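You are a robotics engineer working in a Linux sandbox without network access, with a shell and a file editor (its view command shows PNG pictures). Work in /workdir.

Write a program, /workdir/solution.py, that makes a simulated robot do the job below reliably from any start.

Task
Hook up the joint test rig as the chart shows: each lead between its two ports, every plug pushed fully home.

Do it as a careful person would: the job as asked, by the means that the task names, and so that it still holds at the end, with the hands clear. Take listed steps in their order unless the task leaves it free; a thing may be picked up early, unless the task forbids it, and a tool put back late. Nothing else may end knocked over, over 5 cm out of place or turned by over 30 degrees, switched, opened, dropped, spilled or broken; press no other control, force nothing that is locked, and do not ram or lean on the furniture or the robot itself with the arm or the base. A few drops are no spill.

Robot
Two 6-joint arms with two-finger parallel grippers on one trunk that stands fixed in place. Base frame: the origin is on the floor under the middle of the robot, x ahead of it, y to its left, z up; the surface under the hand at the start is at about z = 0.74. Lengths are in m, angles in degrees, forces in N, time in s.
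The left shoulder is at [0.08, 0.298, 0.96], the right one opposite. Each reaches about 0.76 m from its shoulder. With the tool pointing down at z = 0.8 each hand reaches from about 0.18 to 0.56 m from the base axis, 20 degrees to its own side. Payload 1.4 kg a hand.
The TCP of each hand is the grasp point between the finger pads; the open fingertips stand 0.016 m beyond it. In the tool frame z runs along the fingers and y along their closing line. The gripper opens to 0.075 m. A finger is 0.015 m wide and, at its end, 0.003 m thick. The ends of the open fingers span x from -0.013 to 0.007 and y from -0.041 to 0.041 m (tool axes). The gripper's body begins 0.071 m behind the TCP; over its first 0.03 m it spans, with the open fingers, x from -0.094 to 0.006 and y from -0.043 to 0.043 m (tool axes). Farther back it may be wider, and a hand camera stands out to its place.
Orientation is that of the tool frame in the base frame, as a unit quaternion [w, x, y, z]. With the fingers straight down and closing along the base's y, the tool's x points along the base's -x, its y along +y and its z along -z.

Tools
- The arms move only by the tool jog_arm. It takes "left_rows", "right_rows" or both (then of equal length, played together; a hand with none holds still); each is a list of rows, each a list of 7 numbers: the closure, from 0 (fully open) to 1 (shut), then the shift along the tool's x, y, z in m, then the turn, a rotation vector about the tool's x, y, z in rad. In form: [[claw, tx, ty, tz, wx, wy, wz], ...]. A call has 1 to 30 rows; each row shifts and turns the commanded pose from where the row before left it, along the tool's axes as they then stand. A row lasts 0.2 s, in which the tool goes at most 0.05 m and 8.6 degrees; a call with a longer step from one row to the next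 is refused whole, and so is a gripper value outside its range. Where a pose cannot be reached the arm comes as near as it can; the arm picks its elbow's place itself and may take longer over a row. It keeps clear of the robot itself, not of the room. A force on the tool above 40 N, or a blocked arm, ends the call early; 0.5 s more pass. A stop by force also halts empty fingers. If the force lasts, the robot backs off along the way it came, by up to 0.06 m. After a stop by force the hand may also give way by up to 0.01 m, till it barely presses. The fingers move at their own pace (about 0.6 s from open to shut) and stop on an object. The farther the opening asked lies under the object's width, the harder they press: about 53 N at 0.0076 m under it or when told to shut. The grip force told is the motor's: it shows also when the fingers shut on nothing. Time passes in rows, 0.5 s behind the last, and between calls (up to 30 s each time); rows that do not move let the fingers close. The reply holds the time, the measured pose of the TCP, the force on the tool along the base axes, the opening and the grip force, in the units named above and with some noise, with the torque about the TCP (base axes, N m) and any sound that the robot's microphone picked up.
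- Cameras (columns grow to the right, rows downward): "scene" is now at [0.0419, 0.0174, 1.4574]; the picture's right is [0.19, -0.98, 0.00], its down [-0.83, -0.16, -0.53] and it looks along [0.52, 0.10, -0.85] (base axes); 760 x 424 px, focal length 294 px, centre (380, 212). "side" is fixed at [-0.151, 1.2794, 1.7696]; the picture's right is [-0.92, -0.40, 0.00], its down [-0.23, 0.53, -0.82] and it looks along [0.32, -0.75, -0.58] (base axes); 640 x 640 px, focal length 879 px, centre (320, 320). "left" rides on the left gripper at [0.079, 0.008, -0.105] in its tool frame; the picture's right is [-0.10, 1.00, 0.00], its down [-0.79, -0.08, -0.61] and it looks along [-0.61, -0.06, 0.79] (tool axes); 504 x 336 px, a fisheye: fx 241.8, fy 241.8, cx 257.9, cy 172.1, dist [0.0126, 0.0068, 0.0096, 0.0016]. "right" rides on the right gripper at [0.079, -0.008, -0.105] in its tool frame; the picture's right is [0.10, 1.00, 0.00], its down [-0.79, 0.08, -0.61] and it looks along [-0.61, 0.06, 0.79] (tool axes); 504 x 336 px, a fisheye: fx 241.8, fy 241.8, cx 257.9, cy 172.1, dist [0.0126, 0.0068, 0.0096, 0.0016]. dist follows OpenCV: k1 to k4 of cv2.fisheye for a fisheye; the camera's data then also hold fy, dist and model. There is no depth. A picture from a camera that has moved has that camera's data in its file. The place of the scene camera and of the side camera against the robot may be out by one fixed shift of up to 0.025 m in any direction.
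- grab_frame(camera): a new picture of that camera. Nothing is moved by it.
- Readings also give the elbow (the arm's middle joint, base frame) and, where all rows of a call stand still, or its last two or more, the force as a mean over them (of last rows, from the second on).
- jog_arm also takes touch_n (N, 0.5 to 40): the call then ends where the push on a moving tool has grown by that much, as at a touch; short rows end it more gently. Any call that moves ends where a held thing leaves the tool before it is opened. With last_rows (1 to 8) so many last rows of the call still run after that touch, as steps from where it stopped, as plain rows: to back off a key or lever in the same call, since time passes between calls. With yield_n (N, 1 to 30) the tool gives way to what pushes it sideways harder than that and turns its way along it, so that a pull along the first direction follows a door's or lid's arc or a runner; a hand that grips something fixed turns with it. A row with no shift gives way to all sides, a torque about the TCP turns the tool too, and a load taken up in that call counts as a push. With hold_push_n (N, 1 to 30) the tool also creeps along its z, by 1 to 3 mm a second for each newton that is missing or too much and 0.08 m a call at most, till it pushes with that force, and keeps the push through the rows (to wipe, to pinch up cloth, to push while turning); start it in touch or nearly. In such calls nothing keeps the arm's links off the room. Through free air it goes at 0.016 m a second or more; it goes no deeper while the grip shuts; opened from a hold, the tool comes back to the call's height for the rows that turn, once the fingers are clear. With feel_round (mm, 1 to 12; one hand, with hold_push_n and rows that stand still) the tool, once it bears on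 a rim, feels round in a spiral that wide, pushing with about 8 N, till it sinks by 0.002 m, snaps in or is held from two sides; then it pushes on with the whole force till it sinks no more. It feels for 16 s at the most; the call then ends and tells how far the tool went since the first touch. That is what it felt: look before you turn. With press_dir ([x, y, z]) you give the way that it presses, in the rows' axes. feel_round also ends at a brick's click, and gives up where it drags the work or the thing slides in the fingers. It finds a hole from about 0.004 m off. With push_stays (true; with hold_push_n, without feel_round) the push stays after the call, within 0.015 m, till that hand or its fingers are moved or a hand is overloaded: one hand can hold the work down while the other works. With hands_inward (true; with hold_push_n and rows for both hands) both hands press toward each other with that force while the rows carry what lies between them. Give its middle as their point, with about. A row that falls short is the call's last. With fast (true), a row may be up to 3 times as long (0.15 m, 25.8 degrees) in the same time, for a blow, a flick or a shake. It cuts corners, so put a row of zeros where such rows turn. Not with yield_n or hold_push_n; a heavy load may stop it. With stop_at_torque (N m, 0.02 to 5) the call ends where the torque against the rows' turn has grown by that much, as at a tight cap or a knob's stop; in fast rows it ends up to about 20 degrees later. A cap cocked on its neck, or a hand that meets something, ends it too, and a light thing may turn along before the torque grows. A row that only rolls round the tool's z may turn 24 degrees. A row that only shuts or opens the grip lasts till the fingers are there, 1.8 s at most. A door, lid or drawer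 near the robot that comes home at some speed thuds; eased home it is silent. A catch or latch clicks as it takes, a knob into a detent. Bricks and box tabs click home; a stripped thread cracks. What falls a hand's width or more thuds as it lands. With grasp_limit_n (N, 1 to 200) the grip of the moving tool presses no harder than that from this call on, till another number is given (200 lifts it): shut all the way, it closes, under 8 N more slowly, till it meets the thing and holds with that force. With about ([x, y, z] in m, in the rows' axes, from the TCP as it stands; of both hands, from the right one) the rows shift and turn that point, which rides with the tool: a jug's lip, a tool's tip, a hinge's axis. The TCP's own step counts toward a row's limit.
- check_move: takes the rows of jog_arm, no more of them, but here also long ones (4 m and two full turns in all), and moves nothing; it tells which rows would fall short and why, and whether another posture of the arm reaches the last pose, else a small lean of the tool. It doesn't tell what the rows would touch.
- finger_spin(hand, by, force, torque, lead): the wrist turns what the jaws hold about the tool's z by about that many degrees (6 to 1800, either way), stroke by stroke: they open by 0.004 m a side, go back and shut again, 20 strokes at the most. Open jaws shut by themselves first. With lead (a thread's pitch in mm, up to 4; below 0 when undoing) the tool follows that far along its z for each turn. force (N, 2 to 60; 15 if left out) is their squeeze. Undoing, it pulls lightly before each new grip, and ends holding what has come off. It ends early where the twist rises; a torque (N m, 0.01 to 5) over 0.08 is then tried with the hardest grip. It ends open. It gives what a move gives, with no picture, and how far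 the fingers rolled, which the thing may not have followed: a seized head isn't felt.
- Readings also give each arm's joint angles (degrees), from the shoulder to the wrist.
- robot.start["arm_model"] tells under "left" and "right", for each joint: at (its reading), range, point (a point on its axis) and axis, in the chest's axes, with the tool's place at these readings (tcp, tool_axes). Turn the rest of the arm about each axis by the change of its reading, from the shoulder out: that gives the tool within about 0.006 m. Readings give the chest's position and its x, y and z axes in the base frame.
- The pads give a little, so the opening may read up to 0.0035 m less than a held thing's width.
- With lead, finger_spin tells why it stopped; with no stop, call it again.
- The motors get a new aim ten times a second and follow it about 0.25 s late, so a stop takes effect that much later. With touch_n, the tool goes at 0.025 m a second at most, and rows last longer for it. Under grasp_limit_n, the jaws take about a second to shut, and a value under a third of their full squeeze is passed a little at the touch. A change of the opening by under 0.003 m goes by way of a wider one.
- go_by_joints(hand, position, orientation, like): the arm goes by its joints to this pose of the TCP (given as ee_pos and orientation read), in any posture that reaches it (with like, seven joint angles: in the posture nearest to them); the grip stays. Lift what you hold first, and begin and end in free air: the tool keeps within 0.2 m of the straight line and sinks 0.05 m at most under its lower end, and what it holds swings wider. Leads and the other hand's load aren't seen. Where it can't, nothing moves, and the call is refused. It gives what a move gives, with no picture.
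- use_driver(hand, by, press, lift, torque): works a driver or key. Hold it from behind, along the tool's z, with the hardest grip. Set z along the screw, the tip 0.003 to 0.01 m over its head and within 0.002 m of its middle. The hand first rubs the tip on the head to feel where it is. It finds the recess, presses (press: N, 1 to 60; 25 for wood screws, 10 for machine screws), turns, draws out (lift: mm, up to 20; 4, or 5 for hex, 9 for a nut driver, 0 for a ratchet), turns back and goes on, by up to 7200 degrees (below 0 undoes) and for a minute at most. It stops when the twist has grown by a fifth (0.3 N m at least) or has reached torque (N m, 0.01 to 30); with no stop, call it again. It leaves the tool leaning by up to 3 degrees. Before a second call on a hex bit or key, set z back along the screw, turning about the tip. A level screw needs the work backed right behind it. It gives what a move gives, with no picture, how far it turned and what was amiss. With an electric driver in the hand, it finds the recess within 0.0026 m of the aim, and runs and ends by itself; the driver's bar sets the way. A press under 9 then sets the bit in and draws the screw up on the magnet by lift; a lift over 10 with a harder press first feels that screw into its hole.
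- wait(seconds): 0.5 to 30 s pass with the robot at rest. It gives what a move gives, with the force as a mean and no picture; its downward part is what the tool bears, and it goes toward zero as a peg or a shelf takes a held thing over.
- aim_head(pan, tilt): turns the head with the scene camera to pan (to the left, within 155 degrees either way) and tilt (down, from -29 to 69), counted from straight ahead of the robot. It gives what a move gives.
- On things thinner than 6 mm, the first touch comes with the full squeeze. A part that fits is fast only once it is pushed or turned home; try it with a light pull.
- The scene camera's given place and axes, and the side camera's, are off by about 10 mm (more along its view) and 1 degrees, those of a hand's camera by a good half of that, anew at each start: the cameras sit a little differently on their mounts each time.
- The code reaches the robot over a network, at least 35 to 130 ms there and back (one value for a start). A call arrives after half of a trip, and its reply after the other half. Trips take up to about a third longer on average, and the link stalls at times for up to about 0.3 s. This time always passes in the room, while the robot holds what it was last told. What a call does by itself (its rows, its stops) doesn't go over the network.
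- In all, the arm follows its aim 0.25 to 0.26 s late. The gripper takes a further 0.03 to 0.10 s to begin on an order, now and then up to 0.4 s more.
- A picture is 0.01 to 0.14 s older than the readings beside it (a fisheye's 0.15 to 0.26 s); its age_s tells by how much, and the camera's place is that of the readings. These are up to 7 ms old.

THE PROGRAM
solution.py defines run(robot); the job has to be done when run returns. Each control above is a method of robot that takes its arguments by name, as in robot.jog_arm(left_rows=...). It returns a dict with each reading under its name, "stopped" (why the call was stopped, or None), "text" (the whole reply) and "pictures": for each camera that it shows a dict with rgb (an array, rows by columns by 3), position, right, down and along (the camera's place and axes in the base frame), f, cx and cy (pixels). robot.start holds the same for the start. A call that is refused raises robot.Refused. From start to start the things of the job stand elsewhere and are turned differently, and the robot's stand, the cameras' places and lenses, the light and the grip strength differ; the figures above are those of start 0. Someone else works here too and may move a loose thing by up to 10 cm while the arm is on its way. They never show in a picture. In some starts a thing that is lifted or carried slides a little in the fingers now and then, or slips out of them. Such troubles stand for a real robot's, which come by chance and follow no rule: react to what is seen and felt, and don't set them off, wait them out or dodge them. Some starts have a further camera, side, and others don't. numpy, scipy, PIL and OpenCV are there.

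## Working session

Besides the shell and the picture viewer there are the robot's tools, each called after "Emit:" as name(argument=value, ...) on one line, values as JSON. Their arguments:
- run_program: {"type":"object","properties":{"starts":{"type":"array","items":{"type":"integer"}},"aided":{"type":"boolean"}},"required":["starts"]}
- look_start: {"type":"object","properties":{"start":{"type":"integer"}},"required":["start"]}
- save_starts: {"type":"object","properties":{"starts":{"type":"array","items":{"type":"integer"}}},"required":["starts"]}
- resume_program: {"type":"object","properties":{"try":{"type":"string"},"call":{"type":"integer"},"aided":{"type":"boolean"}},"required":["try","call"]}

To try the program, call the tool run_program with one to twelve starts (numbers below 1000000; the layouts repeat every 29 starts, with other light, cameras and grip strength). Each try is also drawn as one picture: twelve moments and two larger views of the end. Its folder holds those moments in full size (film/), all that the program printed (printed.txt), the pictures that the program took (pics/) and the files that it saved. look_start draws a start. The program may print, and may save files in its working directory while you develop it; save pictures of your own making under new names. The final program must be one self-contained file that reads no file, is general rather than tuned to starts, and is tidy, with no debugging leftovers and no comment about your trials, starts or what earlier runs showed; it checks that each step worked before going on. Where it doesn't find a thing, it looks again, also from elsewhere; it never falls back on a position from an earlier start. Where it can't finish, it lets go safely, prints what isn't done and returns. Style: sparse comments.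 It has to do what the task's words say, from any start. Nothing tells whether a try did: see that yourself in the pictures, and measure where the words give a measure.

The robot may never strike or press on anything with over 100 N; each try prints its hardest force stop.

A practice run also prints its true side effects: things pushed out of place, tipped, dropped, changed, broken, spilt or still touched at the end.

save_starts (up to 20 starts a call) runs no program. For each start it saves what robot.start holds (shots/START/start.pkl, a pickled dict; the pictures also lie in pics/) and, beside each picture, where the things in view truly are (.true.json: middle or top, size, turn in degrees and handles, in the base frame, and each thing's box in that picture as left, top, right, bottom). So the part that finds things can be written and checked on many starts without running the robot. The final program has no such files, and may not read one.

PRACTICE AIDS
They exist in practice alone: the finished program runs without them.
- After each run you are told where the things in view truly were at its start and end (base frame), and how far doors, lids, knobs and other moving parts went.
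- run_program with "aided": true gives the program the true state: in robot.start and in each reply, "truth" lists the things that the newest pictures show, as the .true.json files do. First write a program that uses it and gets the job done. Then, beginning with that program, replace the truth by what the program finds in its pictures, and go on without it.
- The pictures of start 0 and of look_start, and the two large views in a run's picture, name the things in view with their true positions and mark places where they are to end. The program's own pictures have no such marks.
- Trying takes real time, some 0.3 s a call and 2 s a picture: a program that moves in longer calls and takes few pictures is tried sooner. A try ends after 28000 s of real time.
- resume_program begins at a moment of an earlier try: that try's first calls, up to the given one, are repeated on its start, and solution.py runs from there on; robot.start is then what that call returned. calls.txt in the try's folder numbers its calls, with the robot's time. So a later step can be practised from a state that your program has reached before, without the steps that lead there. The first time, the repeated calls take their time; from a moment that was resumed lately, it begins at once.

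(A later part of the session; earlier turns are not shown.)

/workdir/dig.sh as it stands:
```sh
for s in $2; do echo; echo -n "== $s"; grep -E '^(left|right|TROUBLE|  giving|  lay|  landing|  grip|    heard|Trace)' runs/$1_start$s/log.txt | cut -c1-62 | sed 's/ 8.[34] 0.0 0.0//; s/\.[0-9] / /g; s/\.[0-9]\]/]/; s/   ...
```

```bash
cd /workdir && for s in 53 56 54 62; do echo; echo "=== $s"; awk '/seated all ten/{f=1} f' runs/026_start$s/log.txt | grep -E '^(left|right|TROUBLE|  giving|  lay|  landing|    heard|  pull|Trace|    [a-zA-Z])' | cut -c1-100 | head -14; done; echo; sh dig.sh 026 "50 54 56 62" | awk '/^==/{n=0} {n++; if (n<45) print}' | cut -c1-170
```

```text
=== 53
left grey BRAKE [0.8 175.1 35.1 -1.9 -0.0 1.2]
right yellow STOP [-0.3 -179.7 34.5 2.3 1.4 0.8]
right yellow STOP [0.0 -180.2 35.0 0.0 0.0 0.0]
    heard: pop
  pull 15 [-73.6 -187.2 6.4 -2.6 12.8 1.7]
  landing 0.0 0.11
  giving up: the arm fell short
  lay down at [-84.5 -150.0 8.4 0.0 0.0 0.0]
TROUBLE out of reach
TROUBLE withdrawing the arm fell short
right yellow STOP [-3.8 -16.4 8.3 0.0 0.0 41.0]
TROUBLE the plug is not where it was
right yellow STOP [-3.8 -16.4 8.3 0.0 0.0 41.0]
TROUBLE the plug is not where it was

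=== 56
left orange MOTOR [-0.3 264.5 35.2 2.2 -1.1 0.5]
right blue X5 [-0.8 -88.7 35.1 -2.6 -0.4 -0.5]
  landing 0.24 0.15
    heard: pop
  giving up: the arm fell short
  lay down at [-84.5 -120.0 8.3 0.0 0.0 0.0]
TROUBLE out of reach
    stops so far: 1, the hardest at 40 N
    stopped in row 28 (right hand): the force on the tool passed its limit at 40 N (the readings are
TROUBLE withdrawing stopped in row 28 (right hand): the force on the tool passed its limit at 40 N (
right blue X5 [15.5 -296.1 8.3 0.0 0.0 -4.0]
TROUBLE the plug is not where it was
right blue X5 [15.5 -296.1 8.3 0.0 0.0 -4.0]
TROUBLE the plug is not where it was

=== 54
left green ENCODER [-0.0 219.9 35.0 -0.6 0.0 2.1]
right blue X5 [0.3 -88.3 35.0 -1.8 -0.4 0.6]
    heard: pop
left grey BRAKE [0.0 0.0 35.0 0.0 0.0 0.0]
  pull 15 [-8.3 -3.9 31.5 -0.6 0.2 -1.0]
    heard: pop
  pull 22 [-93.2 -0.7 4.7 4.3 15.3 -5.4]
  landing 0.18 0.14
  giving up: the arm fell short
  lay down at [-134.5 160.0 8.4 0.0 0.0 0.0]
TROUBLE out of reach
TROUBLE withdrawing the arm fell short
left grey X3 [-32.6 69.1 8.3 0.0 0.0 -7.0]
  lay down at [-134.5 170.0 8.4 0.0 0.0 0.0]

=== 62
left green ENCODER [-0.1 219.9 35.1 -1.9 0.0 3.1]
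right grey X3 [-0.0 -0.3 34.7 2.4 0.8 -1.3]
right yellow X4 [-0.2 -44.3 35.3 2.1 -0.6 -1.4]
    heard: pop


== 50
left grey BRAKE [-71 282 -15] | grip 0 0 [0. 0. 0. 0.] | landing 0 0.11 |
right grey X3 [-141 34 -49] |
left green X2 [-133 -90 -4] | landing 0.27 0.15 |
left green ENCODER [-139 202 45] | grip 7 1.75 [0. 0. 1. 0.] |
left orange X1 [-54 86 -7] | grip 0 0.83 [0. 0.02 0.01 0.02] | landing 0.24 0.15 |
left orange MOTOR [-127 244 41] | grip 0 0 [0. 0. 0. 0.] |
right blue SUPPLY [-29 -51 7] | grip 0 0.81 [0. 0.01 0. 0.01] | landing 0 0.11 |
right blue X5 [-108 -145 34] | grip 0 0 [0. 0. 0. 0.] |
right yellow STOP [-110 -285 19] | grip 0 2.14 [0.18 0.14 0.14 0.19] | landing 0 0.11 |
right yellow X4 [-95 -112 11] | grip 7 2.19 [0.06 1. 0.12 0. ] |TROUBLE the fingers shut to 0 mm |
right yellow X4 [-136 -110 34] | grip 0 2.66 [0.03 1. 0.12 1. ] |
left green X2 [-0 44 34 -1 0 -0] | grip 0 0.81 [0. 0. 0. 0.] |
right blue SUPPLY [-0 -281 35 -6 -2 -1] | grip 0 0 [0. 0. 0. 0.] |
left grey BRAKE [-194 347 -11] |TROUBLE the plug is not where it was |
left grey BRAKE [-224 343 -19] |TROUBLE the plug is not where it was |
right grey X3 [0 0 35 0 0 0] | grip 0 0 [0. 0. 0. 0.] | heard: pop | landing 3 0.13 | giving up: the arm fell short | lay down at [-109 0 0] |TROUBLE the arm fell short |
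right grey X3 [-67 36 -7] | grip 0 0.91 [0. 0.07 0. 0.07] | landing 3.25 0.14 | giving up: the arm fell short | lay down at [-134 160 0] |TROUBLE the arm fell short |
left grey BRAKE [14 348 -7] |TROUBLE the plug is not where it was |
left grey BRAKE [-89 245 49] | grip 0 0 [0. 0. 0. 0.] | landing 0.24 0.15 | giving up: the arm fell short | lay down at [-84 170 0] |TROUBLE out of reach |TROUBLE withdra
left grey BRAKE [-194 347 -11] |TROUBLE the plug is not where it was |
left grey X3 [-73 173 -158] |TROUBLE the plug is not where it was |
right blue X5 [-1 -88 35 -5 -1 -1] | grip 0 0 [0. 0. 0. 0.] |
left grey X3 [-73 174 -157] |TROUBLE the plug is not where it was |
left grey BRAKE [-194 347 -11] |TROUBLE the plug is not where it was |
left grey BRAKE [-228 340 -23] |TROUBLE the plug is not where it was |
left grey X3 [-74 175 -161] |TROUBLE the plug is not where it was |
left grey BRAKE [-194 347 -11] |TROUBLE the plug is not where it was |
left grey BRAKE [-228 340 -23] |TROUBLE the plug is not where it was |

== 54
left green ENCODER [-62 -82 4] | grip 0 0 [0. 0. 0. 0.] | landing 0.13 0.13 |
left green X2 [-132 79 -45] | grip 1 1.01 [0. 0.01 0. 0.01] |
right blue SUPPLY [-42 -28 15] | grip 0 0 [0. 0. 0. 0.] | landing 0 0.11 |
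right blue X5 [-126 -139 45] | grip 0 0 [0. 0. 0. 0.] |
left grey X3 [-71 314 26] | grip 0 0 [0. 0. 0. 0.] | landing 0.27 0.15 |
left grey X3 [0 0 35 0 0 0] | grip 0 0 [0. 0. 0. 0.] | heard: pop | landing 0.16 0.13 |
right grey BRAKE [-176 121 94] | grip 2 2 [0. 0. 0.76 0.76] | lay down at [-164 60 0] |
left grey BRAKE [-168 87 67] | grip 8 3.32 [0. 0. 0. 0.] | lay down at [-109 160 0] |
left grey BRAKE [-114 173 45] | grip 0 0 [0. 0. 0. 0.] |
left orange X1 [-61 79 -22] | grip 0 0 [0. 0. 0. 0.] | landing 0.24 0.15 |
left orange MOTOR [-101 239 26] | grip 0 0 [0. 0. 0. 0.] |
right yellow X4 [-81 -220 22] | landing 0.24 0.14 |
right yellow STOP [-130 -200 -41] |
left green ENCODER [-0 219 35 -0 0 2] | grip 0 3 [0. 1. 1. 1.] |
right blue X5 [0 -88 35 -1 -0 0] | grip 0 0.81 [0. 0. 0. 0.] | heard: pop |
left grey BRAKE [0 0 35 0 0 0] | grip 0 0 [0. 0. 0. 0.] | heard: pop | landing 0.18 0.14 | giving up: the arm fell short | lay down at [-134 160 0] |TROUBLE out of reach 
left grey X3 [-32 69 -7] | grip 18 5.85 [0. 0. 0.09 0. ] | lay down at [-134 170 0] |
left grey X3 [-75 129 -30] |TROUBLE the plug is not where it was |
left grey X3 [-75 129 -30] |TROUBLE the plug is not where it was |
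left grey BRAKE [-56 187 176] |TROUBLE the plug is not where it was |
left grey X3 [-75 130 -30] |TROUBLE the plug is not where it was |
left grey X3 [-75 130 -30] | landing 2.72 0.14 | giving up: the arm fell short | lay down at [-134 170 0] |TROUBLE out of reach |TROUBLE withdrawing stopped in row 29 (le
left grey X3 [-49 256 0] | grip 18 5 [0. 1. 0. 1.] |TROUBLE the arm fell short |
left grey X3 [-55 254 7 -2 14 6] |TROUBLE the plug is not where it was |
left grey X3 [-77 262 23] | grip 0 5.83 [1. 0.02 0. 1. ] |TROUBLE a cable is caught between the fingers |
left grey X3 [-78 260 7 -1 11 19] | grip 13 11 [1. 0. 0. 1.] |TROUBLE a cable is caught between the fingers |
left grey BRAKE [-107 252 8 -5 2 -159] | grip 4 9 [1. 0. 0. 1.] |TROUBLE a cable is caught between the fingers |
left grey X3 [-77 262 8 -2 10 20] | grip 2 10.75 [1. 0. 0. 1.] |TROUBLE a cable is caught between the fingers |
left grey X3 [-76 262 7 -1 11 20] | grip 17 14.54 [1. 0. 0. 1.] |TROUBLE stopped in row 5 (left hand): the held thing left the  |TROUBLE withdrawing stopped in row 6 (lef
left grey X3 [-66 259 15] | grip 5 9.45 [0.99 1. 0. 0 ] | landing 2.68 0.14 | giving up: the arm fell short | lay down at [-84 300 8 0 0 0] |TROUBLE out of reach |TROUBLE
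left orange MOTOR [-1 265 35 3 -0 0] | grip 0 3 [0. 1. 1. 1.] |
left grey X3 [-54 499 113] |TROUBLE the plug is not where it was |
left grey X3 [-27 492 67] | grip 0 3 [0. 1. 1. 1.] | landing 2.46 0.14 | heard: pop | giving up: the plug sits askew in the fingers | lay down at [-84 310 0] |
left grey BRAKE [-94 312 41] | grip 0 0.81 [0. 0. 0.01 0.01] | landing 0.18 0.14 |
left grey X3 [-142 39 -34] | grip 0 0 [0. 0. 0. 0.] |

== 56
left grey BRAKE [-51 293 -22] | grip 0 0.82 [0. 0. 0.01 0.01] | landing 0.03 0.11 |
left grey X3 [-116 39 -37] | grip 2 0.96 [0. 0. 0. 0.01] |
left orange X1 [-127 78 -30] | grip 0 0.82 [0. 0. 0.01 0.01] | landing 0 0.11 |
left orange MOTOR [-116 220 26] | grip 0 0.83 [0. 0.01 0.01 0.02] |
left green ENCODER [-92 -117 -34] | grip 0 0.84 [0. 0. 0. 0.] | landing 1.93 0.13 |
left green X2 [-143 76 -49] | grip 0 0.88 [0. 0.05 0. 0.05] |
right blue SUPPLY [-36 -22 64] | grip 0 0.89 [0. 0. 0.06 0.06] | landing 0 0.11 |
right blue X5 [-128 -145 41] | grip 0 0 [0. 0. 0. 0.] |
right yellow STOP [-59 -270 -7] | grip 1 2 [0.01 0.09 1. 1. ] |TROUBLE a cable is caught between the fingers |
right yellow X4 [-47 -192 -7] | grip 1 1.46 [0.02 0.12 0.12 0.14] | landing 0.47 0.14 | giving up: the plug does not enter | lay down at [-84 -140 0] |
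right yellow STOP [-148 -216 -30] | landing 0 0.11 |
right yellow X4 [-125 -44 41] | grip 1 1.33 [0.01 0.13 0.07 0.13] |
left orange MOTOR [-0 264 35 2 -1 0] | grip 0 3 [0. 1. 1. 1.] |
right blue X5 [-0 -88 35 -2 -0 -0] | grip 0 0.81 [0. 0. 0.01 0.01] | landing 0.24 0.15 | heard: pop | giving up: the arm fell short | lay down at [-84 -120 0] |TROUBLE ou
right blue X5 [15 -296 -4] |TROUBLE the plug is not where it was |
right blue X5 [15 -296 -4] |TROUBLE the plug is not where it was |
right blue X5 [22 -342 4] |TROUBLE the plug is not where it was |
right blue X5 [17 -79 15] |TROUBLE the plug is not where it was |
right blue X5 [15 -296 -4] |TROUBLE the plug is not where it was |
right blue X5 [15 -296 -4] |TROUBLE the plug is not where it was |
right blue X5 [22 -342 4] |TROUBLE the plug is not where it was |
right blue X5 [16 -79 15] |TROUBLE the plug is not where it was |
right blue X5 [15 -296 -4] |TROUBLE the plug is not where it was |
right blue X5 [15 -296 -4] |TROUBLE the plug is not where it was |
right blue X5 [23 -344 4] |TROUBLE the plug is not where it was |
right blue X5 [17 -77 15] |TROUBLE the plug is not where it was |

== 62
left grey BRAKE [-99 227 -38] | grip 0 0 [0. 0. 0. 0.] | landing 0 0.11 |
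left grey BRAKE [0 175 35 0 0 0] | grip 0 3 [0. 1. 1. 1.] |
right grey X3 [-96 45 -34] | grip 0 0.81 [0. 0. 0. 0.] |
left green ENCODER [-127 -11 11] | grip 0 0 [0. 0. 0. 0.] | landing 0.75 0.13 |
left green X2 [-138 -15 -45] | grip 1 1.01 [0. 0. 0. 0.] | giving up: stopped in row 10 (left hand): the held thing lef |
left green X2 [-129 -11 -49] | grip 7 1.75 [0. 0.99 0. 0. ] | giving up: the plug sits askew in the fingers | lay down at [-134 70 0] |
left green X2 [-143 39 -23] | grip 7 1.85 [0. 0.03 1. 0. ] |TROUBLE the plug was lost from sight |
left green X2 [-171 49 -52] | grip 1 3.33 [0. 0.55 1. 1. ] |
right blue SUPPLY [-86 -54 -41] | grip 0 0.87 [0. 0.04 0. 0.04] | landing 0 0.11 |
right blue X5 [-139 -168 30] | grip 0 0.82 [0. 0. 0. 0.] |
left orange X1 [-12 67 -8] | grip 2 2.08 [0. 0. 0. 0.] | landing 0.24 0.15 |
left orange MOTOR [-133 239 45] | grip 0 0.81 [0. 0. 0. 0.] |
right yellow STOP [-139 -230 -11] | landing 0 0.11 | heard: pop | giving up: stopped in row 18 (right hand): the force on the  | lay down at [-84 -180 0] |
left green X2 [-1 44 34 -0 0 0] | grip 0 0.82 [0. 0. 0. 0.] |
right blue X5 [-1 -88 34 -0 0 -0] | grip 0 0 [0. 0. 0. 0.] |
right blue SUPPLY [-59 -177 -15] | grip 4 1.41 [0. 0. 1. 0.] |
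right yellow STOP [-97 -183 11] | grip 1 1.28 [0.01 0.07 0.09 0.09] | landing 0 0.11 |
right yellow X4 [-98 -61 30] | grip 1 1.35 [0. 0.13 0 0.13] |
left green ENCODER [-0 219 35 -1 0 3] | grip 2 3.95 [0. 1. 1. 1.] |
right grey X3 [-0 -0 34 2 0 -1] | grip 0 0 [0. 0. 0. 0.] |
right yellow X4 [-0 -44 35 2 -0 -1] | heard: pop |
```

```bash
cd /workdir && sed -n 285,335p src/h_job.py; cat src/g_plan.py
```

```text
    def close_on(self, arm, plug, grip):
        """Shuts the fingers, gently at first; gives the plug's pose in the hand and whether a cable lies on its front."""
        held = inverse(arm.tool()) @ plug.pose
        for force in (18, 200):
            arm.grip(0, force)
            log('  width', round(arm.opening / MM, 1))
            if not grip.widths[0] < arm.opening < grip.widths[1]:
                raise Trouble(f'the fingers shut to {arm.opening / MM:.1f} mm')
        nose = unit(held[:3, 0] * (1, 0, 1))
        side = np.array([0, np.sign(grip.axes[1, 1]), 0])
        view = inverse(arm.mount) @ pose(held[:3, 3] * (1, 0, 1), np.column_stack([nose, side, np.cross(nose, side)]))
        picture = arm.look(self.seated)
        if grip.inserts:
            view = fit_held(picture, plug.colour, view, 3, self.random)
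        hidden = hidden_top(picture, plug.colour, view) > 0.6
        note('grasp', picture, plug.colour, view, hidden=hidden, held=GRIPS[0].tool @ arm.mount @ view)
        if hidden.all() and not grip.tail:
            raise Trouble('a cable is caught between the fingers')
        return arm.mount @ view, hidden[0]

    def fetch(self, arm, plug, port):
        """Takes the plug and draws it out from under what lies on it; gives the grip and the plug's pose in the hand."""
        plug.failures.append((arm, None))
        cables = np.max(list(self.first_sight(arm, plug).values()), axis=0)
        grip = self.choose_grip(arm, plug, cables, port)
        plug.failures[-1] = arm, grip
        self.approach(arm, plug, grip)
        if plug.socket and np.linalg.norm(plug.pose[:3, 3] - port_point(plug.socket)) > NOSE_LENGTH:
            plug.socket = None
        held, under = self.close_on(arm, plug, grip)
        under |= grip.entry == BEHIND or most(cables, (grip.span[1] - 4 * MM, NOSE_LENGTH), (-5 * MM, 5 * MM)) > 0.5
        if under and plug.socket is None:
            back = rotation([0, 0, yaw_of(plug.pose)]) @ (grip.span[1] - NOSE_LENGTH - 14 * MM, 0, 3 * MM)
            arm.move(pose(back) @ arm.tool(), speed=0.03, strict=False)
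            peek('back', arm)
        return grip, held

    def lift_off(self, arm, held, height):
        """Hand poses that bring the held plug to this height, clear of the rig."""
        first = arm.tool()
        x, _, z = (first @ held)[:3, 3]
        second = raised(first, np.clip(height - z, 0, 20 * MM))
        if x > -25 * MM or clearance(second, self.seated) < min(clearance(first, self.seated), 5 * MM):
            second = pose((-25 * MM, 0, 3 * MM)) @ first
        return second, pose((min(0, -50 * MM - x), 0, height - z)) @ first

    def carry(self, arm, held, goal, height):
        """Takes the hand to goal, with the plug passing at this height."""
        x, _, z = (goal @ held)[:3, 3]
        arm.move(*self.lift_off(arm, held, height), pose((min(0, -50 * MM - x), 0, height - z)) @ goal, goal, speed=0.08)



# ---------------------------------------------------------------- the plan
# The leads go in one by one. Each is lifted clear of the others by one plug and laid down again on the way
# to the port. Its left plug goes into its left port, so that the cable keeps its bend and takes no twist.

PLACES = np.array([(x, y, HALF_WIDTH) for x in (-0.075, -0.1, -0.125, -0.15, -0.18, -0.21, -0.235)
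                   for y in np.arange(-0.33, 0.395, 0.01)])
PLUG_AXIS = np.array([(x * MM, 0, 0) for x in (21, 7, -7, -23)])
HANG_X, HANG_Z, HANG_PITCH = -0.075, 0.52, 55 * DEG
LANDING_X, LANDING_OUTWARD, LANDING_YAW = -0.143, 0.01, 41 * DEG
LANDINGS = np.arange(0.07, 0.151, 0.01)
DETOUR = 2.0


def lying(middle, yaw):
    return flat_pose(*middle, yaw) @ inverse(MIDDLE)


def pitched(x, y, z, yaw, pitch):
    return flat_pose(x, y, z, yaw) @ pose(axes=rotation([0, -pitch, 0]))


def side_of(port):
    """1 for the left port of its lead, -1 for the right one."""
    return np.sign(2 * PORTS[port] - sum(PORTS[name] for name in CHART[LEAD_OF[port]]))


def course(lead):
    """Points on the mat under a connected cable."""
    first, second = (PORTS[port] for port in CHART[lead])
    depth, width = (np.interp(np.linspace(0, 5, 40), np.arange(6), row)
                    for row in ((0, 0.09, 0.14, 0.18, 0.2, 0.205), (1, 1, 0.8, 0.5, 0.2, 0)))
    return np.vstack([np.column_stack([-depth, (first + second + sign * width * (first - second)) / 2, 0 * depth])
                      for sign in (1, -1)])


COURSES = {lead: course(lead) for lead in CHART}


def distances(points, cable):
    return np.linalg.norm((points[..., None, :] - cable)[..., :2], axis=-1).min(-1)


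def cover(cable, middles, yaw, reach):
    """From 0 to 1, how near the points of a cable come to plugs that lie at these places."""
    return ramp(distances(middles[:, None] + PLUG_AXIS @ rotation([0, 0, yaw]).T, cable).min(1), reach, 0.008)


def room_cost(tool, seated):
    room = clearance(tool, seated)
    return np.inf if room < MM else 2 * ramp(room, 5 * MM, 0)


def ease_cost(arm, tool):
    ease = arm.ease(tool)
    return np.inf if ease < 2 * DEG else 1.5 * ramp(ease, 25 * DEG, 0) ** 2


def reach_cost(arm, tool, seated=()):
    return room_cost(tool, seated) + ease_cost(arm, tool)


def grip_cost(arm, plug, grip, seated):
    if plug.socket and not grip.inserts:
        return np.inf
    failed = sum(0.4 + 0.4 * (other is arm) + 0.8 * (tried is grip) + 1.2 * (bool(tried) and tried.entry == grip.entry)
                 for other, tried in plug.failures)
    return grip.cost + failed + max(reach_cost(arm, grip.on(plug.pose, shift), seated) for shift in {0, grip.shift})


class Reach:
    """What it costs an arm to get at each port, at each of PLACES, and over each port's LANDINGS."""

    def __init__(self, arm):
        self.arm, tool = arm, GRIPS[0].tool
        self.ports = {port: reach_cost(arm, pose(port_point(port)) @ tool) for port in PORTS}
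        self.hangs = {port: np.array([min(ease_cost(arm, pitched(HANG_X, y, HANG_Z, yaw, HANG_PITCH) @ tool)
                                          for yaw in (0, -arm.sign * 20 * DEG))
                                      for y in PORTS[port] - side_of(port) * LANDINGS]) for port in PORTS}

    def places(self):
        return np.array([reach_cost(self.arm, lying(place, 0) @ GRIPS[0].tool) for place in PLACES])


class Plan:
    """Chooses the next step from a head picture. Sets of leads named "before" are taken as connected."""

    def __init__(self, reaches, scene, loose, seated, moves):
        self.reaches, self.scene, self.loose, self.seated, self.moves = reaches, scene, loose, seated, moves
        self.connected = frozenset(lead for lead in CHART if not self.free_ports(lead))
        for name in ('cable', 'grip_costs', 'hindrance', 'landing_costs', 'rest'):
            setattr(self, name, functools.cache(getattr(self, name)))

    def free_ports(self, colour):
        return [port for port in CHART[colour] if port not in self.seated]

    def partner(self, plug):
        return next((other for other in self.loose if other is not plug and other.colour == plug.colour), None)

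    def ports_for(self, plug):
        partner = self.partner(plug)
        if plug.socket:
            return [plug.socket]
        if partner is None:
            return self.free_ports(plug.colour)
        ahead = plug.pose[:3, 0] + partner.pose[:3, 0]
        side = 1 if np.cross(partner.middle - plug.middle, ahead)[2] > 0 else -1
        crossed = side * wrap(yaw_of(plug.pose) - yaw_of(partner.pose)) > 45 * DEG and not self.moves[plug.colour]
        return [port for port in CHART[plug.colour] if side_of(port) == (-side if crossed else side)]

    def shown(self, lead, points):
        return self.scene.sample(self.scene.project(apply(inverse(self.scene.camera), points)), self.scene.maps[lead])

    def litter(self, lead, places):
        """The share of the ground round each place that the lead takes up now."""
        patch = np.array(list(itertools.product(range(-30, 25, 4), range(-16, 17, 4), [-5]))) * MM
        return self.shown(lead, places[:, None] + patch).mean(1)

    def cable(self, lead):
        """Points along a connected lead: as it shows, or as it will lie."""
        if lead not in self.connected:
            return COURSES[lead]
        points = np.array([(x, y, np.interp(x, (-0.14, -0.04), (0.003, PORT_Z)))
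                           for x in np.arange(-0.26, -0.05, 0.004) for y in np.arange(-0.33, 0.33, 0.003)])
        points = points[self.shown(lead, points) > 0.4]
        points = points[distances(points, COURSES[lead]) < 0.045]
        return np.vstack([points, COURSES[lead][distances(COURSES[lead], points) > 0.025]]) if len(points) else COURSES[lead]

    def grip_costs(self, arm, plug):
        return np.array([grip_cost(arm, plug, grip, self.seated) for grip in GRIPS])

    def hindrance(self, plug, lead, connected):
        """For each grip, how much a lead is in the way: as it lies now, or once it has been connected."""
        if connected:
            rooms = np.array([room_cost(grip.on(plug.pose), CHART[lead]) for grip in GRIPS])
            crossed = self.shown(plug.colour, COURSES[lead]).max()
            return rooms + 3 * cover(COURSES[lead], plug.middle[None], yaw_of(plug.pose), 0.032) + 0.3 * crossed
        cables = cables_near(self.scene, plug.colour, plug.pose)[lead]
        return np.array([grip.clutter(cables) for grip in GRIPS])

    def taking(self, arm, plug, before):
        """The costs of the best grip that can put the plug in, and of the best grip of all."""
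        costs = self.grip_costs(arm, plug) + sum(self.hindrance(plug, lead, lead in before - self.connected) for lead in CHART)
        return min(cost for cost, grip in zip(costs, GRIPS) if grip.inserts), costs.min()

    def landing_costs(self, port, before):
        """For each of LANDINGS, the cost of setting the hanging end down so far inward of the port."""
        side = side_of(port)
        places = np.array([(LANDING_X, y, HALF_WIDTH) for y in PORTS[port] - side * (LANDINGS + LANDING_OUTWARD)])
        return 6 * np.abs(LANDINGS - 0.11) + sum(
            2.5 * cover(self.cable(lead), places, -side * LANDING_YAW, 0.038) if lead in before else 4 * self.litter(lead, places)
            for lead in CHART if lead != LEAD_OF[port])

    def landing(self, arm, port, before):
        costs = self.landing_costs(port, before) + self.reaches[arm].hangs[port]
        return costs.min(), LANDINGS[np.argmin(costs)]

    def first_step(self, colour, before):
        """The cost of going on with a lead, and how: (arm, plug, port)."""
        options = []
        plugs = [plug for plug in self.loose if plug.colour == colour]
        for plug in [plug for plug in plugs if plug.socket] or plugs:
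            lands = len(self.free_ports(colour)) == 2 and not plug.socket
            for port in self.ports_for(plug):
                ends = {arm: reach.ports[port] + (lands and self.landing(arm, port, before)[0]) for arm, reach in self.reaches.items()}
                for arm, end in ends.items():
                    inserting, holding = self.taking(arm, plug, before)
                    options.append((min(inserting + end, holding + DETOUR + min(ends.values())), (arm, plug, port)))
        return min(options, key=lambda option: option[0], default=(np.inf, None))

    def rest(self, before):
        """The cost of the best order of the remaining leads, and that order."""
        return min(((min(self.first_step(lead, before)[0], 20) + self.rest(before | {lead})[0], [lead] + self.rest(before | {lead})[1])
                    for lead in CHART if lead not in before), default=(0, []))

    def place_costs(self, plug, port, lifted):
        """The cost of laying a plug, on its way to a port, at each of PLACES; lifted tells that the whole lead comes along."""
        x, y, _ = PLACES.T
        costs = np.interp(x, (-0.235, -0.18, -0.1, -0.075), (0.6, 0.2, 0, 0.15)) + 4 * np.abs(y - PORTS[port])
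        costs += 10 * sum(self.litter(lead, PLACES) for lead in CHART if lead != plug.colour)
        for name in self.seated:
            costs += ramp(np.abs(y - PORTS[name]), 0.035, 0.015) * np.interp(x, (-0.18, -0.1), (0, 4))
        partner = self.partner(plug)
        for other in self.loose:
            if other is not plug and not (lifted and other is partner):
                costs += 5 * ramp(np.abs(y - other.middle[1]), 0.05, 0.03) * ramp(np.abs(x - other.middle[0]), 0.075, 0.055)
        if not lifted:
            ends = [partner.middle] if partner else [port_point(name) for name in CHART[plug.colour] if name in self.seated]
            distance = np.linalg.norm(PLACES - plug.middle, axis=1)
            costs += 3 * distance + ramp(distance, 0.03, 0.015)
            costs += sum(15 * np.maximum(0, np.linalg.norm(PLACES - end, axis=1) - 0.21) for end in ends)
        return costs + np.min([reach.places + reach.ports[port] for reach in self.reaches.values()], axis=0)
```

```bash
cd /workdir && cat src/e_arm.py src/f_grips.py
```

```text
# ---------------------------------------------------------------- an arm

JOINTS = [0, 1, 3, 4, 5, 6]
STIFFNESS = np.array([80.0, 80, 80, 10, 10, 10])
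FRICTION_LAG = np.array([0.38, 1.25, 1.0, 0.8, 0.62, 0.55]) * DEG
SAG = np.array([0, -0.12, 0, -0.2, 0, 0]) * DEG
DITHER = np.array([0.5, 1.2, -0.9, 0.9, 0.7, 0.7]) * DEG
FULL_OPENING = 75 * MM
# The back of the hand camera has to stay ahead of the robot's stand or above it.
CAMERA_BACK, STAND_X, STAND_Z = (0.079, 0, -0.125), 0.18, 0.88


def hand_axes(yaw, tilt):
    """Fingers down, then leaning forward by tilt, with forward turned by yaw."""
    return rotation([0, 0, yaw]) @ rotation([0, -tilt, 0]) @ np.diag([-1.0, 1, -1])


def shaken(commands):
    """Joint commands with a fading shake on top, which frees the joints from their friction."""
    sizes = np.linspace(1.0, 0.8, len(commands))
    rows = [q + (-1) ** k * size * DITHER for k, (q, size) in enumerate(zip(commands, sizes))]
    return [row for row in rows for _ in range(2)] + [commands[-1]] * 2


class Chain:
    def __init__(self, start, side):
        model = start['arm_model'][side]
        chest = pose(start['chest position'], Rotation.from_matrix(np.transpose(start['chest axes'])).as_matrix())
        self.zero = np.radians(model['at'])[JOINTS]
        self.limits = np.radians(model['range'])[JOINTS]
        self.points = apply(chest, np.array(model['point'])[JOINTS])
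        self.axes = unit(np.array(model['axis'])[JOINTS] @ chest[:3, :3].T)
        self.tool = chest @ pose(model['tcp'], Rotation.from_matrix(np.transpose(model['tool_axes'])).as_matrix())

    def forward(self, q):
        """The tool's pose and the Jacobian of its origin."""
        T, axes, points = np.eye(4), [], []
        turns = Rotation.from_rotvec(self.axes * (q - self.zero)[:, None]).as_matrix()
        for axis, point, turn in zip(self.axes, self.points, turns):
            axes.append(T[:3, :3] @ axis)
            points.append(apply(T, point))
            T = T @ pose(point - turn @ point, turn)
        T = T @ self.tool
        return T, np.vstack([np.cross(axes, T[:3, 3] - points).T, np.transpose(axes)])

    def solve(self, goal, q):
        """Joint angles for a tool pose, near q, and by how much they miss it (m)."""
        for _ in range(40):
            T, J = self.forward(q)
            error = np.r_[goal[:3, 3] - T[:3, 3], rotation_vector(goal[:3, :3] @ T[:3, :3].T)]
            if np.abs(error).max() < 2e-6:
                break
            step = np.linalg.solve(J.T @ J + 1e-5 * np.eye(6), J.T @ error)
            q = np.clip(q + step * min(1, 0.3 / np.abs(step).max()), *self.limits.T)
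        return q, np.linalg.norm(error * [1, 1, 1, 0.2, 0.2, 0.2])


def read_pose(reply, side):
    w, x, y, z = reply[side + '_orientation']
    return pose(reply[side + '_ee_pos'], Rotation.from_quat([x, y, z, w]).as_matrix())


class Trouble(Exception):
    """A step did not work; the caller tries again or gives up."""


class Tracker:
    """Kalman filter for the rig's place (x, y, z, yaw) and the joints' offsets, as one hand camera sees them."""

    def __init__(self, chain, rig):
        self.chain = chain
        self.state = np.r_[rig[:3, 3], yaw_of(rig), np.zeros(6)]
        self.covariance = np.diag([20 * MM, 20 * MM, 4 * MM, 2.5 * DEG] + [0.8 * DEG] * 3 + [3 * DEG] * 3) ** 2
        self.last = None
        self.locked = False
        self.random = np.random.default_rng(0)

    def rig(self, state=None):
        return flat_pose(*(self.state if state is None else state)[:4])

    def tool(self, q, state=None):
        state = self.state if state is None else state
        return inverse(self.rig(state)) @ self.chain.forward(q + state[4:])[0]

    def joints(self, tool, near):
        q, miss = self.chain.solve(self.rig() @ tool, near + self.state[4:])
        return q - self.state[4:], miss

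    def update(self, picture, q, mount, taken):
        """The camera's pose in the rig frame, and whether the picture confirmed it."""
        if self.last is not None:
            moved = np.linalg.norm(q - self.last)
            drift = np.array([0.15, 0.15, 0.15, 0.3, 0.3, 0.3]) * DEG * np.sqrt(0.05 + 4 * moved)
            self.covariance[4:, 4:] += np.diag(drift ** 2)
        self.last = q
        camera = self.tool(q) @ mount
        slope = np.column_stack([pose_step(inverse(camera) @ self.tool(q, self.state + step) @ mount) / 1e-5
                                 for step in 1e-5 * np.eye(10)])
        prior = slope @ self.covariance @ slope.T + np.diag([0.3 * MM] * 3 + [0.1 * DEG] * 3) ** 2
        support, step, left = fit_rig(picture, camera, prior, np.zeros(6), taken)
        needed = 0.5 if self.locked else 0.7
        for _ in range(3 if self.locked else 6):
            if support > needed + 0.1:
                break
            start = search_rig(picture, camera, (4 if self.locked else 1) * prior, self.random)
            fit = fit_rig(picture, camera, prior, start, taken)
            if fit[0] > support + 0.02:
                support, step, left = fit
        if support < needed:
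            return camera, 0
        gain = self.covariance @ slope.T @ np.linalg.inv(prior)
        self.state = self.state + gain @ step
        self.covariance = self.covariance - gain @ (prior - left) @ gain.T
        self.locked = True
        return camera @ small_pose(step), support


class Arm:
    """Moves one arm in the rig frame, allowing for its soft and sticky joints."""

    def __init__(self, robot, side):
        self.robot, self.side = robot, side
        self.sign = 1 if side == 'left' else -1
        self.chain = Chain(robot.start, side)
        self.tracker = None
        self.claw = 0.0
        self.lag = np.zeros(6)
        self.sounds = ''
        self.parked = False
        self.note(robot.start)
        picture = Picture(robot.start['pictures'][side])
        self.given_mount = inverse(self.reading) @ picture.given
        self.mount, _ = fit_mount(picture, self.given_mount, self.opening)
        self.command, self.aim = self.reading, self.q

    def note(self, reply):
        self.reply = reply
        self.reading = read_pose(reply, self.side)
        self.q = self.chain.solve(self.reading, np.radians(reply[self.side + '_joint angles'])[JOINTS])[0]
        self.opening = reply[self.side + '_gripper_width']
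        self.sounds += ''.join(line for line in reply['text'].splitlines() if line.startswith('heard'))

    def park(self):
        """Goes aside through free air; this also fixes the commanded pose."""
        for x, y, z in ((0.28, 0.42, 1.0), (0.3, 0.36, 1.02), (0.3, 0.3, 0.98)):
            goal = pose((x, y * self.sign, z), hand_axes(0, 10 * DEG))
            orientation = np.roll(Rotation.from_matrix(goal[:3, :3]).as_quat(), 1).tolist()
            with contextlib.suppress(self.robot.Refused):
                self.note(self.robot.go_by_joints(hand=self.side, position=goal[:3, 3].tolist(), orientation=orientation))
                self.heed_stop()
                self.command, self.aim, self.lag, self.parked = goal, self.q, np.zeros(6), True
                return
        raise Trouble(f'the {self.side} arm cannot go aside')

    def heed_stop(self):
        if self.reply['stopped']:
            self.command, self.aim, self.lag = self.reading, self.q, np.zeros(6)
            raise Trouble(self.reply['stopped'])

    def play(self, commands, **options):
        """Sends joint commands, one to a row."""
        self.parked = False
        rows = []
        for q in commands:
            step = pose_step(inverse(self.command) @ self.chain.forward(q + SAG)[0])
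            count = int(max(np.linalg.norm(step[:3]) / 0.048, np.linalg.norm(step[3:]) / (8.3 * DEG))) + 1
            first = self.command
            for k in range(1, count + 1):
                goal = first @ small_pose(step * k / count)
                rows.append([float(self.claw), *pose_step(inverse(self.command) @ goal).tolist()])
                self.command = goal
        for first in range(0, len(rows), 30):
            self.note(self.robot.jog_arm(**{self.side + '_rows': rows[first:first + 30]}, **options))
            self.heed_stop()

    def tool(self):
        return self.tracker.tool(self.q)

    def shoulder(self):
        return apply(inverse(self.tracker.rig()), self.chain.points[0])

    def ease(self, tool):
        """How far (rad) the joints stay from their limits, from a stretched elbow and from the stand at this pose."""
        x, y = apply(self.tracker.rig(), tool[:3, 3])[:2] - self.chain.points[0, :2]
        turn = np.arctan2(y, x)
        yaw = np.arctan2(-tool[0, 1], tool[1, 1])
        q, miss = self.tracker.joints(tool, np.array([turn, 0.5, 1.7, 0.5, 1.57, np.clip(turn - yaw, -1.8, 1.8)]))
        x, _, z = apply(self.chain.forward(q)[0], CAMERA_BACK)
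        margins = np.r_[q - self.chain.limits[:, 0], self.chain.limits[:, 1] - q, q[2] - 52 * DEG, 15 * max(x - STAND_X, z - STAND_Z)]
        return margins.min() if miss < MM else -1.0

    def path(self, goal, speed, strict):
        """Joint angles along a straight line from the present aim."""
        first = self.tracker.tool(self.aim)
        step = pose_step(inverse(first) @ goal)
        count = int(max(np.linalg.norm(step[:3]) / (0.2 * speed), np.linalg.norm(step[3:]) / (6 * DEG))) + 1
        path = [self.aim]
        for share in np.arange(1, count + 1) / count:
            q, miss = self.tracker.joints(between(first, goal, share), path[-1])
            path.append(q)
        if strict and miss > 2 * MM:
            raise Trouble('out of reach')
        return path[1:]

    def move(self, *goals, speed=0.15, strict=True):
        """Follows straight lines, each joint's command running ahead by its friction."""
        commands, here, before = [], self.q, self.aim
        try:
            for goal in goals:
                for q in self.path(goal, speed, strict):
                    commands.append(q + FRICTION_LAG * np.clip((q - here) / (0.15 * DEG), -1, 1))
                    here = self.aim = q
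        except Trouble:
            self.aim = before
            raise
        self.lag = np.zeros(6)
        self.play(commands + [commands[-1]] * 2 + [self.aim])
        if np.linalg.norm((self.command - self.reading)[:3, 3]) > 35 * MM:
            self.command, self.aim = self.reading, self.q
            raise Trouble('the arm fell short')

    def glide(self, goal, speed):
        """A move that starts and ends so softly that a hanging lead does not swing."""
        first = self.tracker.tool(self.aim)
        count = int(max(2.6, 1.5 * np.linalg.norm((goal - first)[:3, 3]) / speed) / 0.2)
        self.move(*[between(first, goal, share * share * (3 - 2 * share)) for share in np.arange(1, count + 1) / count])

    def creep(self, goal, gain=0.7):
        """One short, exact step: the command runs ahead by what the joints fell short on the steps before."""
        before, self.aim = self.aim, self.tracker.joints(goal, self.aim)[0]
        way = np.sign(self.aim - self.q) * (np.abs(self.aim - self.q) > 0.2 * DEG)
        lag = self.lag + gain * (before - self.q) * np.any(self.lag)
        lag = np.where(way * lag < 0.6 * FRICTION_LAG * np.abs(way), 0.85 * way * FRICTION_LAG, lag)
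        self.lag = np.clip(lag, -2 * FRICTION_LAG, 2 * FRICTION_LAG)
        self.play([before + (self.aim - before) * share + self.lag for share in (0.4, 0.8, 1)])

    def set_opening(self, opening):
        self.claw = 1 - opening / FULL_OPENING

    def grip(self, opening, force=200):
        self.set_opening(opening)
        self.aim, self.lag = self.q, np.zeros(6)
        self.play([self.aim] * (4 if force == 200 else 7), grasp_limit_n=force)

    def pressing(self, tool, force, point):
        """The command that holds the tool at this pose while it pushes with force at point (rig frame)."""
        self.aim, _ = self.tracker.joints(tool, self.aim)
        T, jacobian = self.chain.forward(self.aim + self.tracker.state[4:])
        axes = self.tracker.rig()[:3, :3]
        wrench = np.r_[axes @ force, axes @ np.cross(point - tool[:3, 3], force)]
        return self.aim + jacobian.T @ wrench / STIFFNESS

    def settle(self):
        """Takes out an offset from the aim that stays even when the joints are shaken free."""
        def offset():
            return np.linalg.norm(self.chain.forward(self.aim)[0][:3, 3] - self.reading[:3, 3])

        if offset() > 6 * MM:
            log('  settle', offset() / MM)
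            self.play(shaken([self.aim] * 4))
            log('  settle', offset() / MM)
            if offset() > 3.5 * MM:
                self.command = self.chain.forward(self.q + SAG)[0]
                self.play([self.aim] * 2)

    def look(self, taken):
        picture = Picture(self.robot.grab_frame(camera=self.side)['pictures'][self.side])
        whole = picture.free
        picture.free = whole & 1 - cv2.dilate(gripper_mask(picture, self.mount, self.opening), np.ones((5, 5), np.uint8))
        self.q = self.chain.solve(picture.given @ inverse(self.given_mount), self.q)[0]
        picture.expected = self.tool() @ self.mount
        picture.camera, picture.support = self.tracker.update(picture, self.q, self.mount, taken)
        sort_colours(picture)
        picture.free = whole & 1 - gripper_mask(picture, self.mount, self.opening + 2 * MM)
        return picture


# ---------------------------------------------------------------- ways to hold a plug

def hand_points():
    """Points on the outside of the hand with its fingers a little open, in the tool frame."""
    fingers = [finger_corners(28 * MM, sign) for sign in (1, -1)]
    fingers += [(corners[1:] + corners[:-1]) / 2 for corners in fingers]
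    body = itertools.product(np.linspace(-95, 8, 8), np.linspace(-43, 43, 7), (-49, -70, -100))
    camera = itertools.product((30, 50, 70, 92), (-18, 0, 18), (-120, -95))
    return np.vstack(fingers + [np.array([*body, *camera]) * MM])


HAND_POINTS = hand_points()
STRAIGHT, BEHIND, AHEAD = range(3)


def clearance(tool, seated):
    """The least distance from the hand to the rig and to the plugs that are in it."""
    boxes = np.array(BULK + [((-0.06, PORTS[name] - HALF_WIDTH, 0.024), (0, PORTS[name] + HALF_WIDTH, PORT_Z + HALF_WIDTH))
                             for name in seated])
    points = apply(tool, HAND_POINTS)[:, None]
    return np.maximum(boxes[:, 0] - points, points - boxes[:, 1]).max(2).min()


def cables_near(picture, colour, plug):
    """For each lead, how much of it shows at the points of PATCH round this plug."""
    view = inverse(picture.camera) @ plug
    pixels = picture.project(apply(view, PATCH))
    maps = {name: picture.sample(pixels, picture.maps[name]) * picture.is_free(pixels) for name in LEAD_COLOURS}
    for name, part in ((colour, BODY), ('grey', NOSE)):
        mask = np.ones_like(picture.free)
        hull = cv2.convexHull(np.round(picture.project(apply(view, part))).astype(np.int32))
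        cv2.fillConvexPoly(mask, hull, 0)
        cv2.polylines(mask, [hull], True, 0, 3)
        maps[name] *= picture.sample(pixels, mask, cv2.INTER_NEAREST)
    maps[colour][:, np.abs(PATCH[0, :, 1]) < HALF_WIDTH] = 0
    return maps


def most(cables, span, width):
    """From 0 to 1, whether a cable lies in this rectangle of PATCH."""
    x, y, _ = np.moveaxis(PATCH, 2, 0)
    return np.sort(cables[(x > span[0]) & (x < span[1]) & (y > min(width)) & (y < max(width))])[-8:].mean()


class Grip:
    """A way to hold a plug, with the fingertips' lowest corner at x = corner in the plug's frame.

    The fingers come straight down, or they come down nearly shut BEHIND or AHEAD of the plug, open there and
    slide along it, which pushes other cables out of their way."""

    def __init__(self, corner, tilt, entry=STRAIGHT, flipped=False, tail=False):
        corner, tilt = corner * MM, tilt * DEG
        self.axes = hand_axes(np.pi * flipped, tilt)
        self.tip = np.array([corner, 0, (3 if tail else 5.5) * MM - HALF_WIDTH])
        self.entry, self.tail = entry, tail
        self.inserts = tilt > 30 * DEG and not flipped and not tail
        self.opening = (17 if tail else 27) * MM
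        self.widths = np.array([2.5, 9] if tail else [14.5, 19.8]) * MM
        self.cost = abs(corner + 21 * MM) / (20 * MM) + abs(tilt - 35 * DEG) * 2.5 if self.inserts else 0.5 + flipped + tail
        self.cost += (0, 0.4, 0.7)[entry]
        extent = np.array([-14 * np.tan(tilt) - 1, 11 + 12 * np.tan(40 * DEG - tilt)]) * MM
        self.span = np.sort(corner + extent * (-1 if flipped else 1))
        self.shift, self.entry_opening = {STRAIGHT: (0, self.opening), BEHIND: (-BODY_LENGTH - MM - self.span[1], 13 * MM),
                                          AHEAD: (NOSE_LENGTH + MM - self.span[0], 3 * MM)}[entry]
        self.tool = self.on(np.eye(4))

    def on(self, plug, shift=0):
        """The hand's pose on a plug, or shifted along it; it follows the plug's pitch part of the way."""
        heading = flat_pose(*plug[:3, 3], yaw_of(plug))
        pitch = -np.arcsin(plug[2, 0])
        axes = heading[:3, :3] @ rotation([0, self.inserts * np.clip(pitch, -10 * DEG, 20 * DEG), 0]) @ self.axes
        tip = apply(heading, rotation([0, pitch, 0]) @ (self.tip * (1, 0, 0)) + (shift, 0, self.tip[2]))
        return pose(tip - axes @ (FINGER_BACK, 0, FINGER_LEVELS[0]), axes)

    def covered(self, cables):
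        """How much cable lies where the fingers close (in the middle, left and right), and where they come down."""
        inner, outer = (3 * MM, 11 * MM) if self.tail else (7 * MM, 16 * MM)
        return ([most(cables, self.span, width) for width in ((-inner, inner), (inner, outer), (-inner, -outer))]
                + [most(cables, self.span + self.shift, np.array([-1, 1]) * (self.entry_opening / 2 + 2 * MM))])

    def clutter(self, cables):
        above, left, right, entry = self.covered(cables)
        if self.entry == STRAIGHT:
            return 5 * above + 1.5 * (left + right)
        return 1.2 * above + 0.2 * (left + right) + 3 * min(left, right) * (1 - above) + 5 * entry


def hidden_top(picture, colour, view):
    """How far another cable hides the top of a held plug: at its front, in its middle and at its rear."""
    points = [[[(x + step, y, 8.5) for step in (-3, -1, 1, 3)] for y in np.arange(-6.5, 7)] for x in (-5, -14, -23)]
    pixels = picture.project(apply(view, np.array(points) * MM))
    signs = [picture.sample(pixels, picture.maps[name]) for name in LEAD_COLOURS if name not in (colour, 'grey')]
    if colour != 'grey':
        grey, own = (chroma(LEAD_COLOURS[name]) - chroma(MAT_COLOUR) for name in ('grey', colour))
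        signs.append(ramp((picture.sample(pixels, picture.tint) - grey) @ (own - grey) / np.sum((own - grey) ** 2), 0.25, 0.1))
    return cv2.blur(np.max(signs, axis=0).mean(2), (3, 1), borderType=cv2.BORDER_REPLICATE).max(1)


NOSE = np.array(list(itertools.product((0, NOSE_LENGTH), (-6 * MM, 6 * MM), (-5 * MM, 5 * MM))))
PATCH = np.array([[(x, y, 7) for y in np.arange(-18, 18.1, 1.5)] for x in np.arange(-60, 39, 1.5)]) * MM
GRIPS = [Grip(-21, 35), Grip(-17, 35), Grip(-24, 35), Grip(-19, 44),
         Grip(-21, 35, BEHIND), Grip(-24, 35, BEHIND), Grip(-19, 44, BEHIND), Grip(-20, 35, AHEAD),
         Grip(-21, 10), Grip(-12, 10), Grip(-29, 10), Grip(-24, 10, BEHIND), Grip(-17, 10, AHEAD),
         Grip(-10, 10, flipped=True), Grip(-20, 10, flipped=True), Grip(-12, 35, flipped=True),
         Grip(-15, 10, BEHIND, flipped=True), Grip(-10, 10, AHEAD, flipped=True),
         Grip(-42.5, 35, tail=True), Grip(-33.5, 3, flipped=True, tail=True)]
```

```bash
cd /workdir && awk '/seated all ten/{f=1} f' runs/026_start54/log.txt | grep -v ' sight ' | cut -c1-170 | sed -n 1,60p; echo ======; awk '/seated all ten/{f=1} f' runs/026_start62/log.txt | grep -v ' sight ' | cut -c1-170 | sed -n 30,75p
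```

```text
seated all ten; forced re-push follows
  inspect BRAKE True 0.4 0.67
  inspect ENCODER True -0.0 0.9
  inspect MOTOR True -0.4 0.9
  inspect X1 True 0.0 0.81
  inspect X2 True 0.1 0.86
  inspect X3 True 0.4 0.84
  inspect STOP True -0.5 0.75
  inspect SUPPLY True 0.9 0.91
  inspect X4 True 0.2 0.68
  inspect X5 True 0.3 0.76
  147 c525 t1020 survey s0.00 loose  scores gre0.00 gre0.00 blu0.49
  order 0.4 grey green blue
left green ENCODER [-0.0 219.9 35.0 -0.6 0.0 2.1]
  grip 0 3.8 [0. 1. 1. 1.]
  creep 3 [1.6  0.95 4.54]
  creep 0.7 [-1.15  0.75  1.3 ]
  creep 0 [-0.15  0.61 -1.5 ]
  creep 0 [ 0.67  0.69 -0.23]
  width 16.2
  width 16.1
  152 c542 t1045 refit s0.90 body 0.84 relief 1.00 change [0.4 0.0 1.9 -0.3 -0.7 0.3]
  153 c542 t1045 grasp s0.90 hidden [False False False] held [-0.3 0.0 2.1 -0.3 -0.6 0.3]
  push 21 False
  push 25 False
  push 24 False
  154 c547 t1062 held s0.90 held [-0.3 0.0 2.1 -0.3 -0.6 0.3] plug [1.0 220.1 34.5 -0.1 -0.7 0.2]
  155 c552 t1069 survey s0.00 loose  scores gre0.63 blu0.52
  order 20.2 blue grey
right blue X5 [0.3 -88.3 35.0 -1.8 -0.4 0.6]
  grip 0 0.81 [0. 0. 0. 0.]
  creep 3 [-0.04  0.41  2.84]
  creep 0.7 [-0.85 -0.06  0.31]
  width 16.2
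  width 15.9
  160 c567 t1092 refit s0.69 body 0.84 relief 1.00 change [0.1 0.4 0.4 0.1 0.0 0.8]
  161 c567 t1092 grasp s0.69 hidden [False False False] held [0.9 0.4 0.2 0.1 0.0 0.8]
  push 21 False
  push 25 False
  push 24 False
  162 c572 t1109 held s0.69 held [0.9 0.4 0.2 0.1 0.0 0.8] plug [-2.7 -88.0 36.2 0.1 0.3 0.3]
    heard: pop
  163 c574 t1112 refit s0.66 body 0.71 relief 1.00 change [-0.1 0.1 -1.4 -0.0 3.6 0.1]
  164 c574 t1112 held s0.66 held [0.8 0.4 -1.3 0.1 3.6 1.0] plug [-41.2 -85.1 32.1 -0.0 4.0 0.8]
  165 c579 t1117 held s0.69 held [0.8 0.4 -1.3 0.1 3.6 1.0] plug [-21.6 -86.7 36.5 -0.1 -0.2 0.2]
  before [-14.95  -0.38   0.4 ]
  land [-11.74   0.22   1.14]
  166 c586 t1127 held s0.69 held [0.8 0.4 -1.3 0.1 3.6 1.0] plug [-7.6 -87.7 36.4 -0.5 0.3 0.3]
  push 21 True
  167 c589 t1133 held s0.67 held [0.8 0.4 -1.3 0.1 3.6 1.0] plug [-2.9 -87.7 36.4 0.1 -0.3 -0.2]
  inspect ENCODER True 0.4 0.9
  inspect MOTOR True -0.4 0.9
  inspect X1 True 0.1 0.83
  inspect X2 True 0.1 0.88
  inspect X3 True 0.4 0.87
  inspect STOP True -0.6 0.78
  inspect SUPPLY True 0.6 0.91
  inspect X4 True 0.1 0.69
  inspect X5 True 0.4 0.79
  177 c606 t1164 survey s0.00 loose  scores gre0.63
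======
  creep 3 [-1.29 -1.    2.14]
  creep 0.7 [1.44 1.48 2.09]
  creep 0 [-0.13  1.03 -0.53]
  width 16.2
  width 15.8
  231 c729 t1369 refit s0.76 body 0.30 relief 0.89 change [-0.2 0.1 -0.5 0.1 0.2 0.2]
  232 c729 t1369 refit s0.76 body 0.33 gain -0.00 change [-0.8 0.0 -0.4 0.0 0.6 0.2]
  233 c729 t1369 grasp s0.76 hidden [False False False] held [-0.2 0.1 0.0 0.1 0.4 0.2]
  push 21 False
  push 25 False
  push 24 False
  234 c734 t1386 held s0.77 held [-0.2 0.1 0.0 0.1 0.4 0.2] plug [-1.7 -0.1 34.6 -0.1 0.2 0.2]
  235 c739 t1394 survey s0.00 loose  scores yel0.54
  order 0.5 yellow
right yellow X4 [-0.2 -44.3 35.3 2.1 -0.6 -1.4]
  grip 0 1.02 [0.   0.07 0.08 0.09]
  creep 3 [ 0.47 -0.05  2.09]
  creep 0.7 [0.37 0.05 0.29]
  width 16.1
  width 15.7
  240 c754 t1414 refit s0.77 body 0.82 relief 1.00 change [-0.2 0.2 -0.3 -0.1 -0.4 0.7]
  241 c754 t1414 grasp s0.77 hidden [False False False] held [-0.6 0.2 -0.7 -0.1 -0.2 0.7]
  push 21 False
  push 25 False
  push 24 False
  242 c759 t1430 held s0.78 held [-0.6 0.2 -0.7 -0.1 -0.2 0.7] plug [-3.2 -44.1 36.1 -0.4 0.2 0.2]
    heard: pop
  243 c761 t1433 refit s0.70 body 0.79 relief 0.89 change [-0.0 0.0 -1.2 0.0 3.5 0.0]
  244 c761 t1433 held s0.70 held [-0.6 0.2 -1.9 -0.1 3.3 0.7] plug [-44.2 -40.4 31.7 -0.3 3.8 0.7]
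  245 c766 t1438 held s0.75 held [-0.6 0.2 -1.9 -0.1 3.3 0.7] plug [-22.8 -43.2 35.6 -0.2 -0.1 0.2]
  before [-14.04   0.18   0.33]
  land [-13.12  -0.6   -0.6 ]
  246 c773 t1448 held s0.76 held [-0.6 0.2 -1.9 -0.1 3.3 0.7] plug [-8.4 -44.0 35.8 -0.2 0.4 0.2]
  push 21 True
  247 c776 t1454 held s0.75 held [-0.6 0.2 -1.9 -0.1 3.3 0.7] plug [-3.7 -44.0 36.0 0.1 -0.0 -0.1]
  inspect BRAKE True 0.6 0.52
  inspect ENCODER True 0.1 0.89
  inspect MOTOR True 0.1 0.89
  inspect X1 True 0.3 0.68
  inspect X2 True 0.2 0.79
  inspect X3 True -0.5 0.52
  inspect STOP True -0.4 0.76
  inspect SUPPLY True -0.7 0.88
  inspect X4 True -0.3 0.53
  inspect X5 True 0.5 0.73
All ten plugs are home.
```

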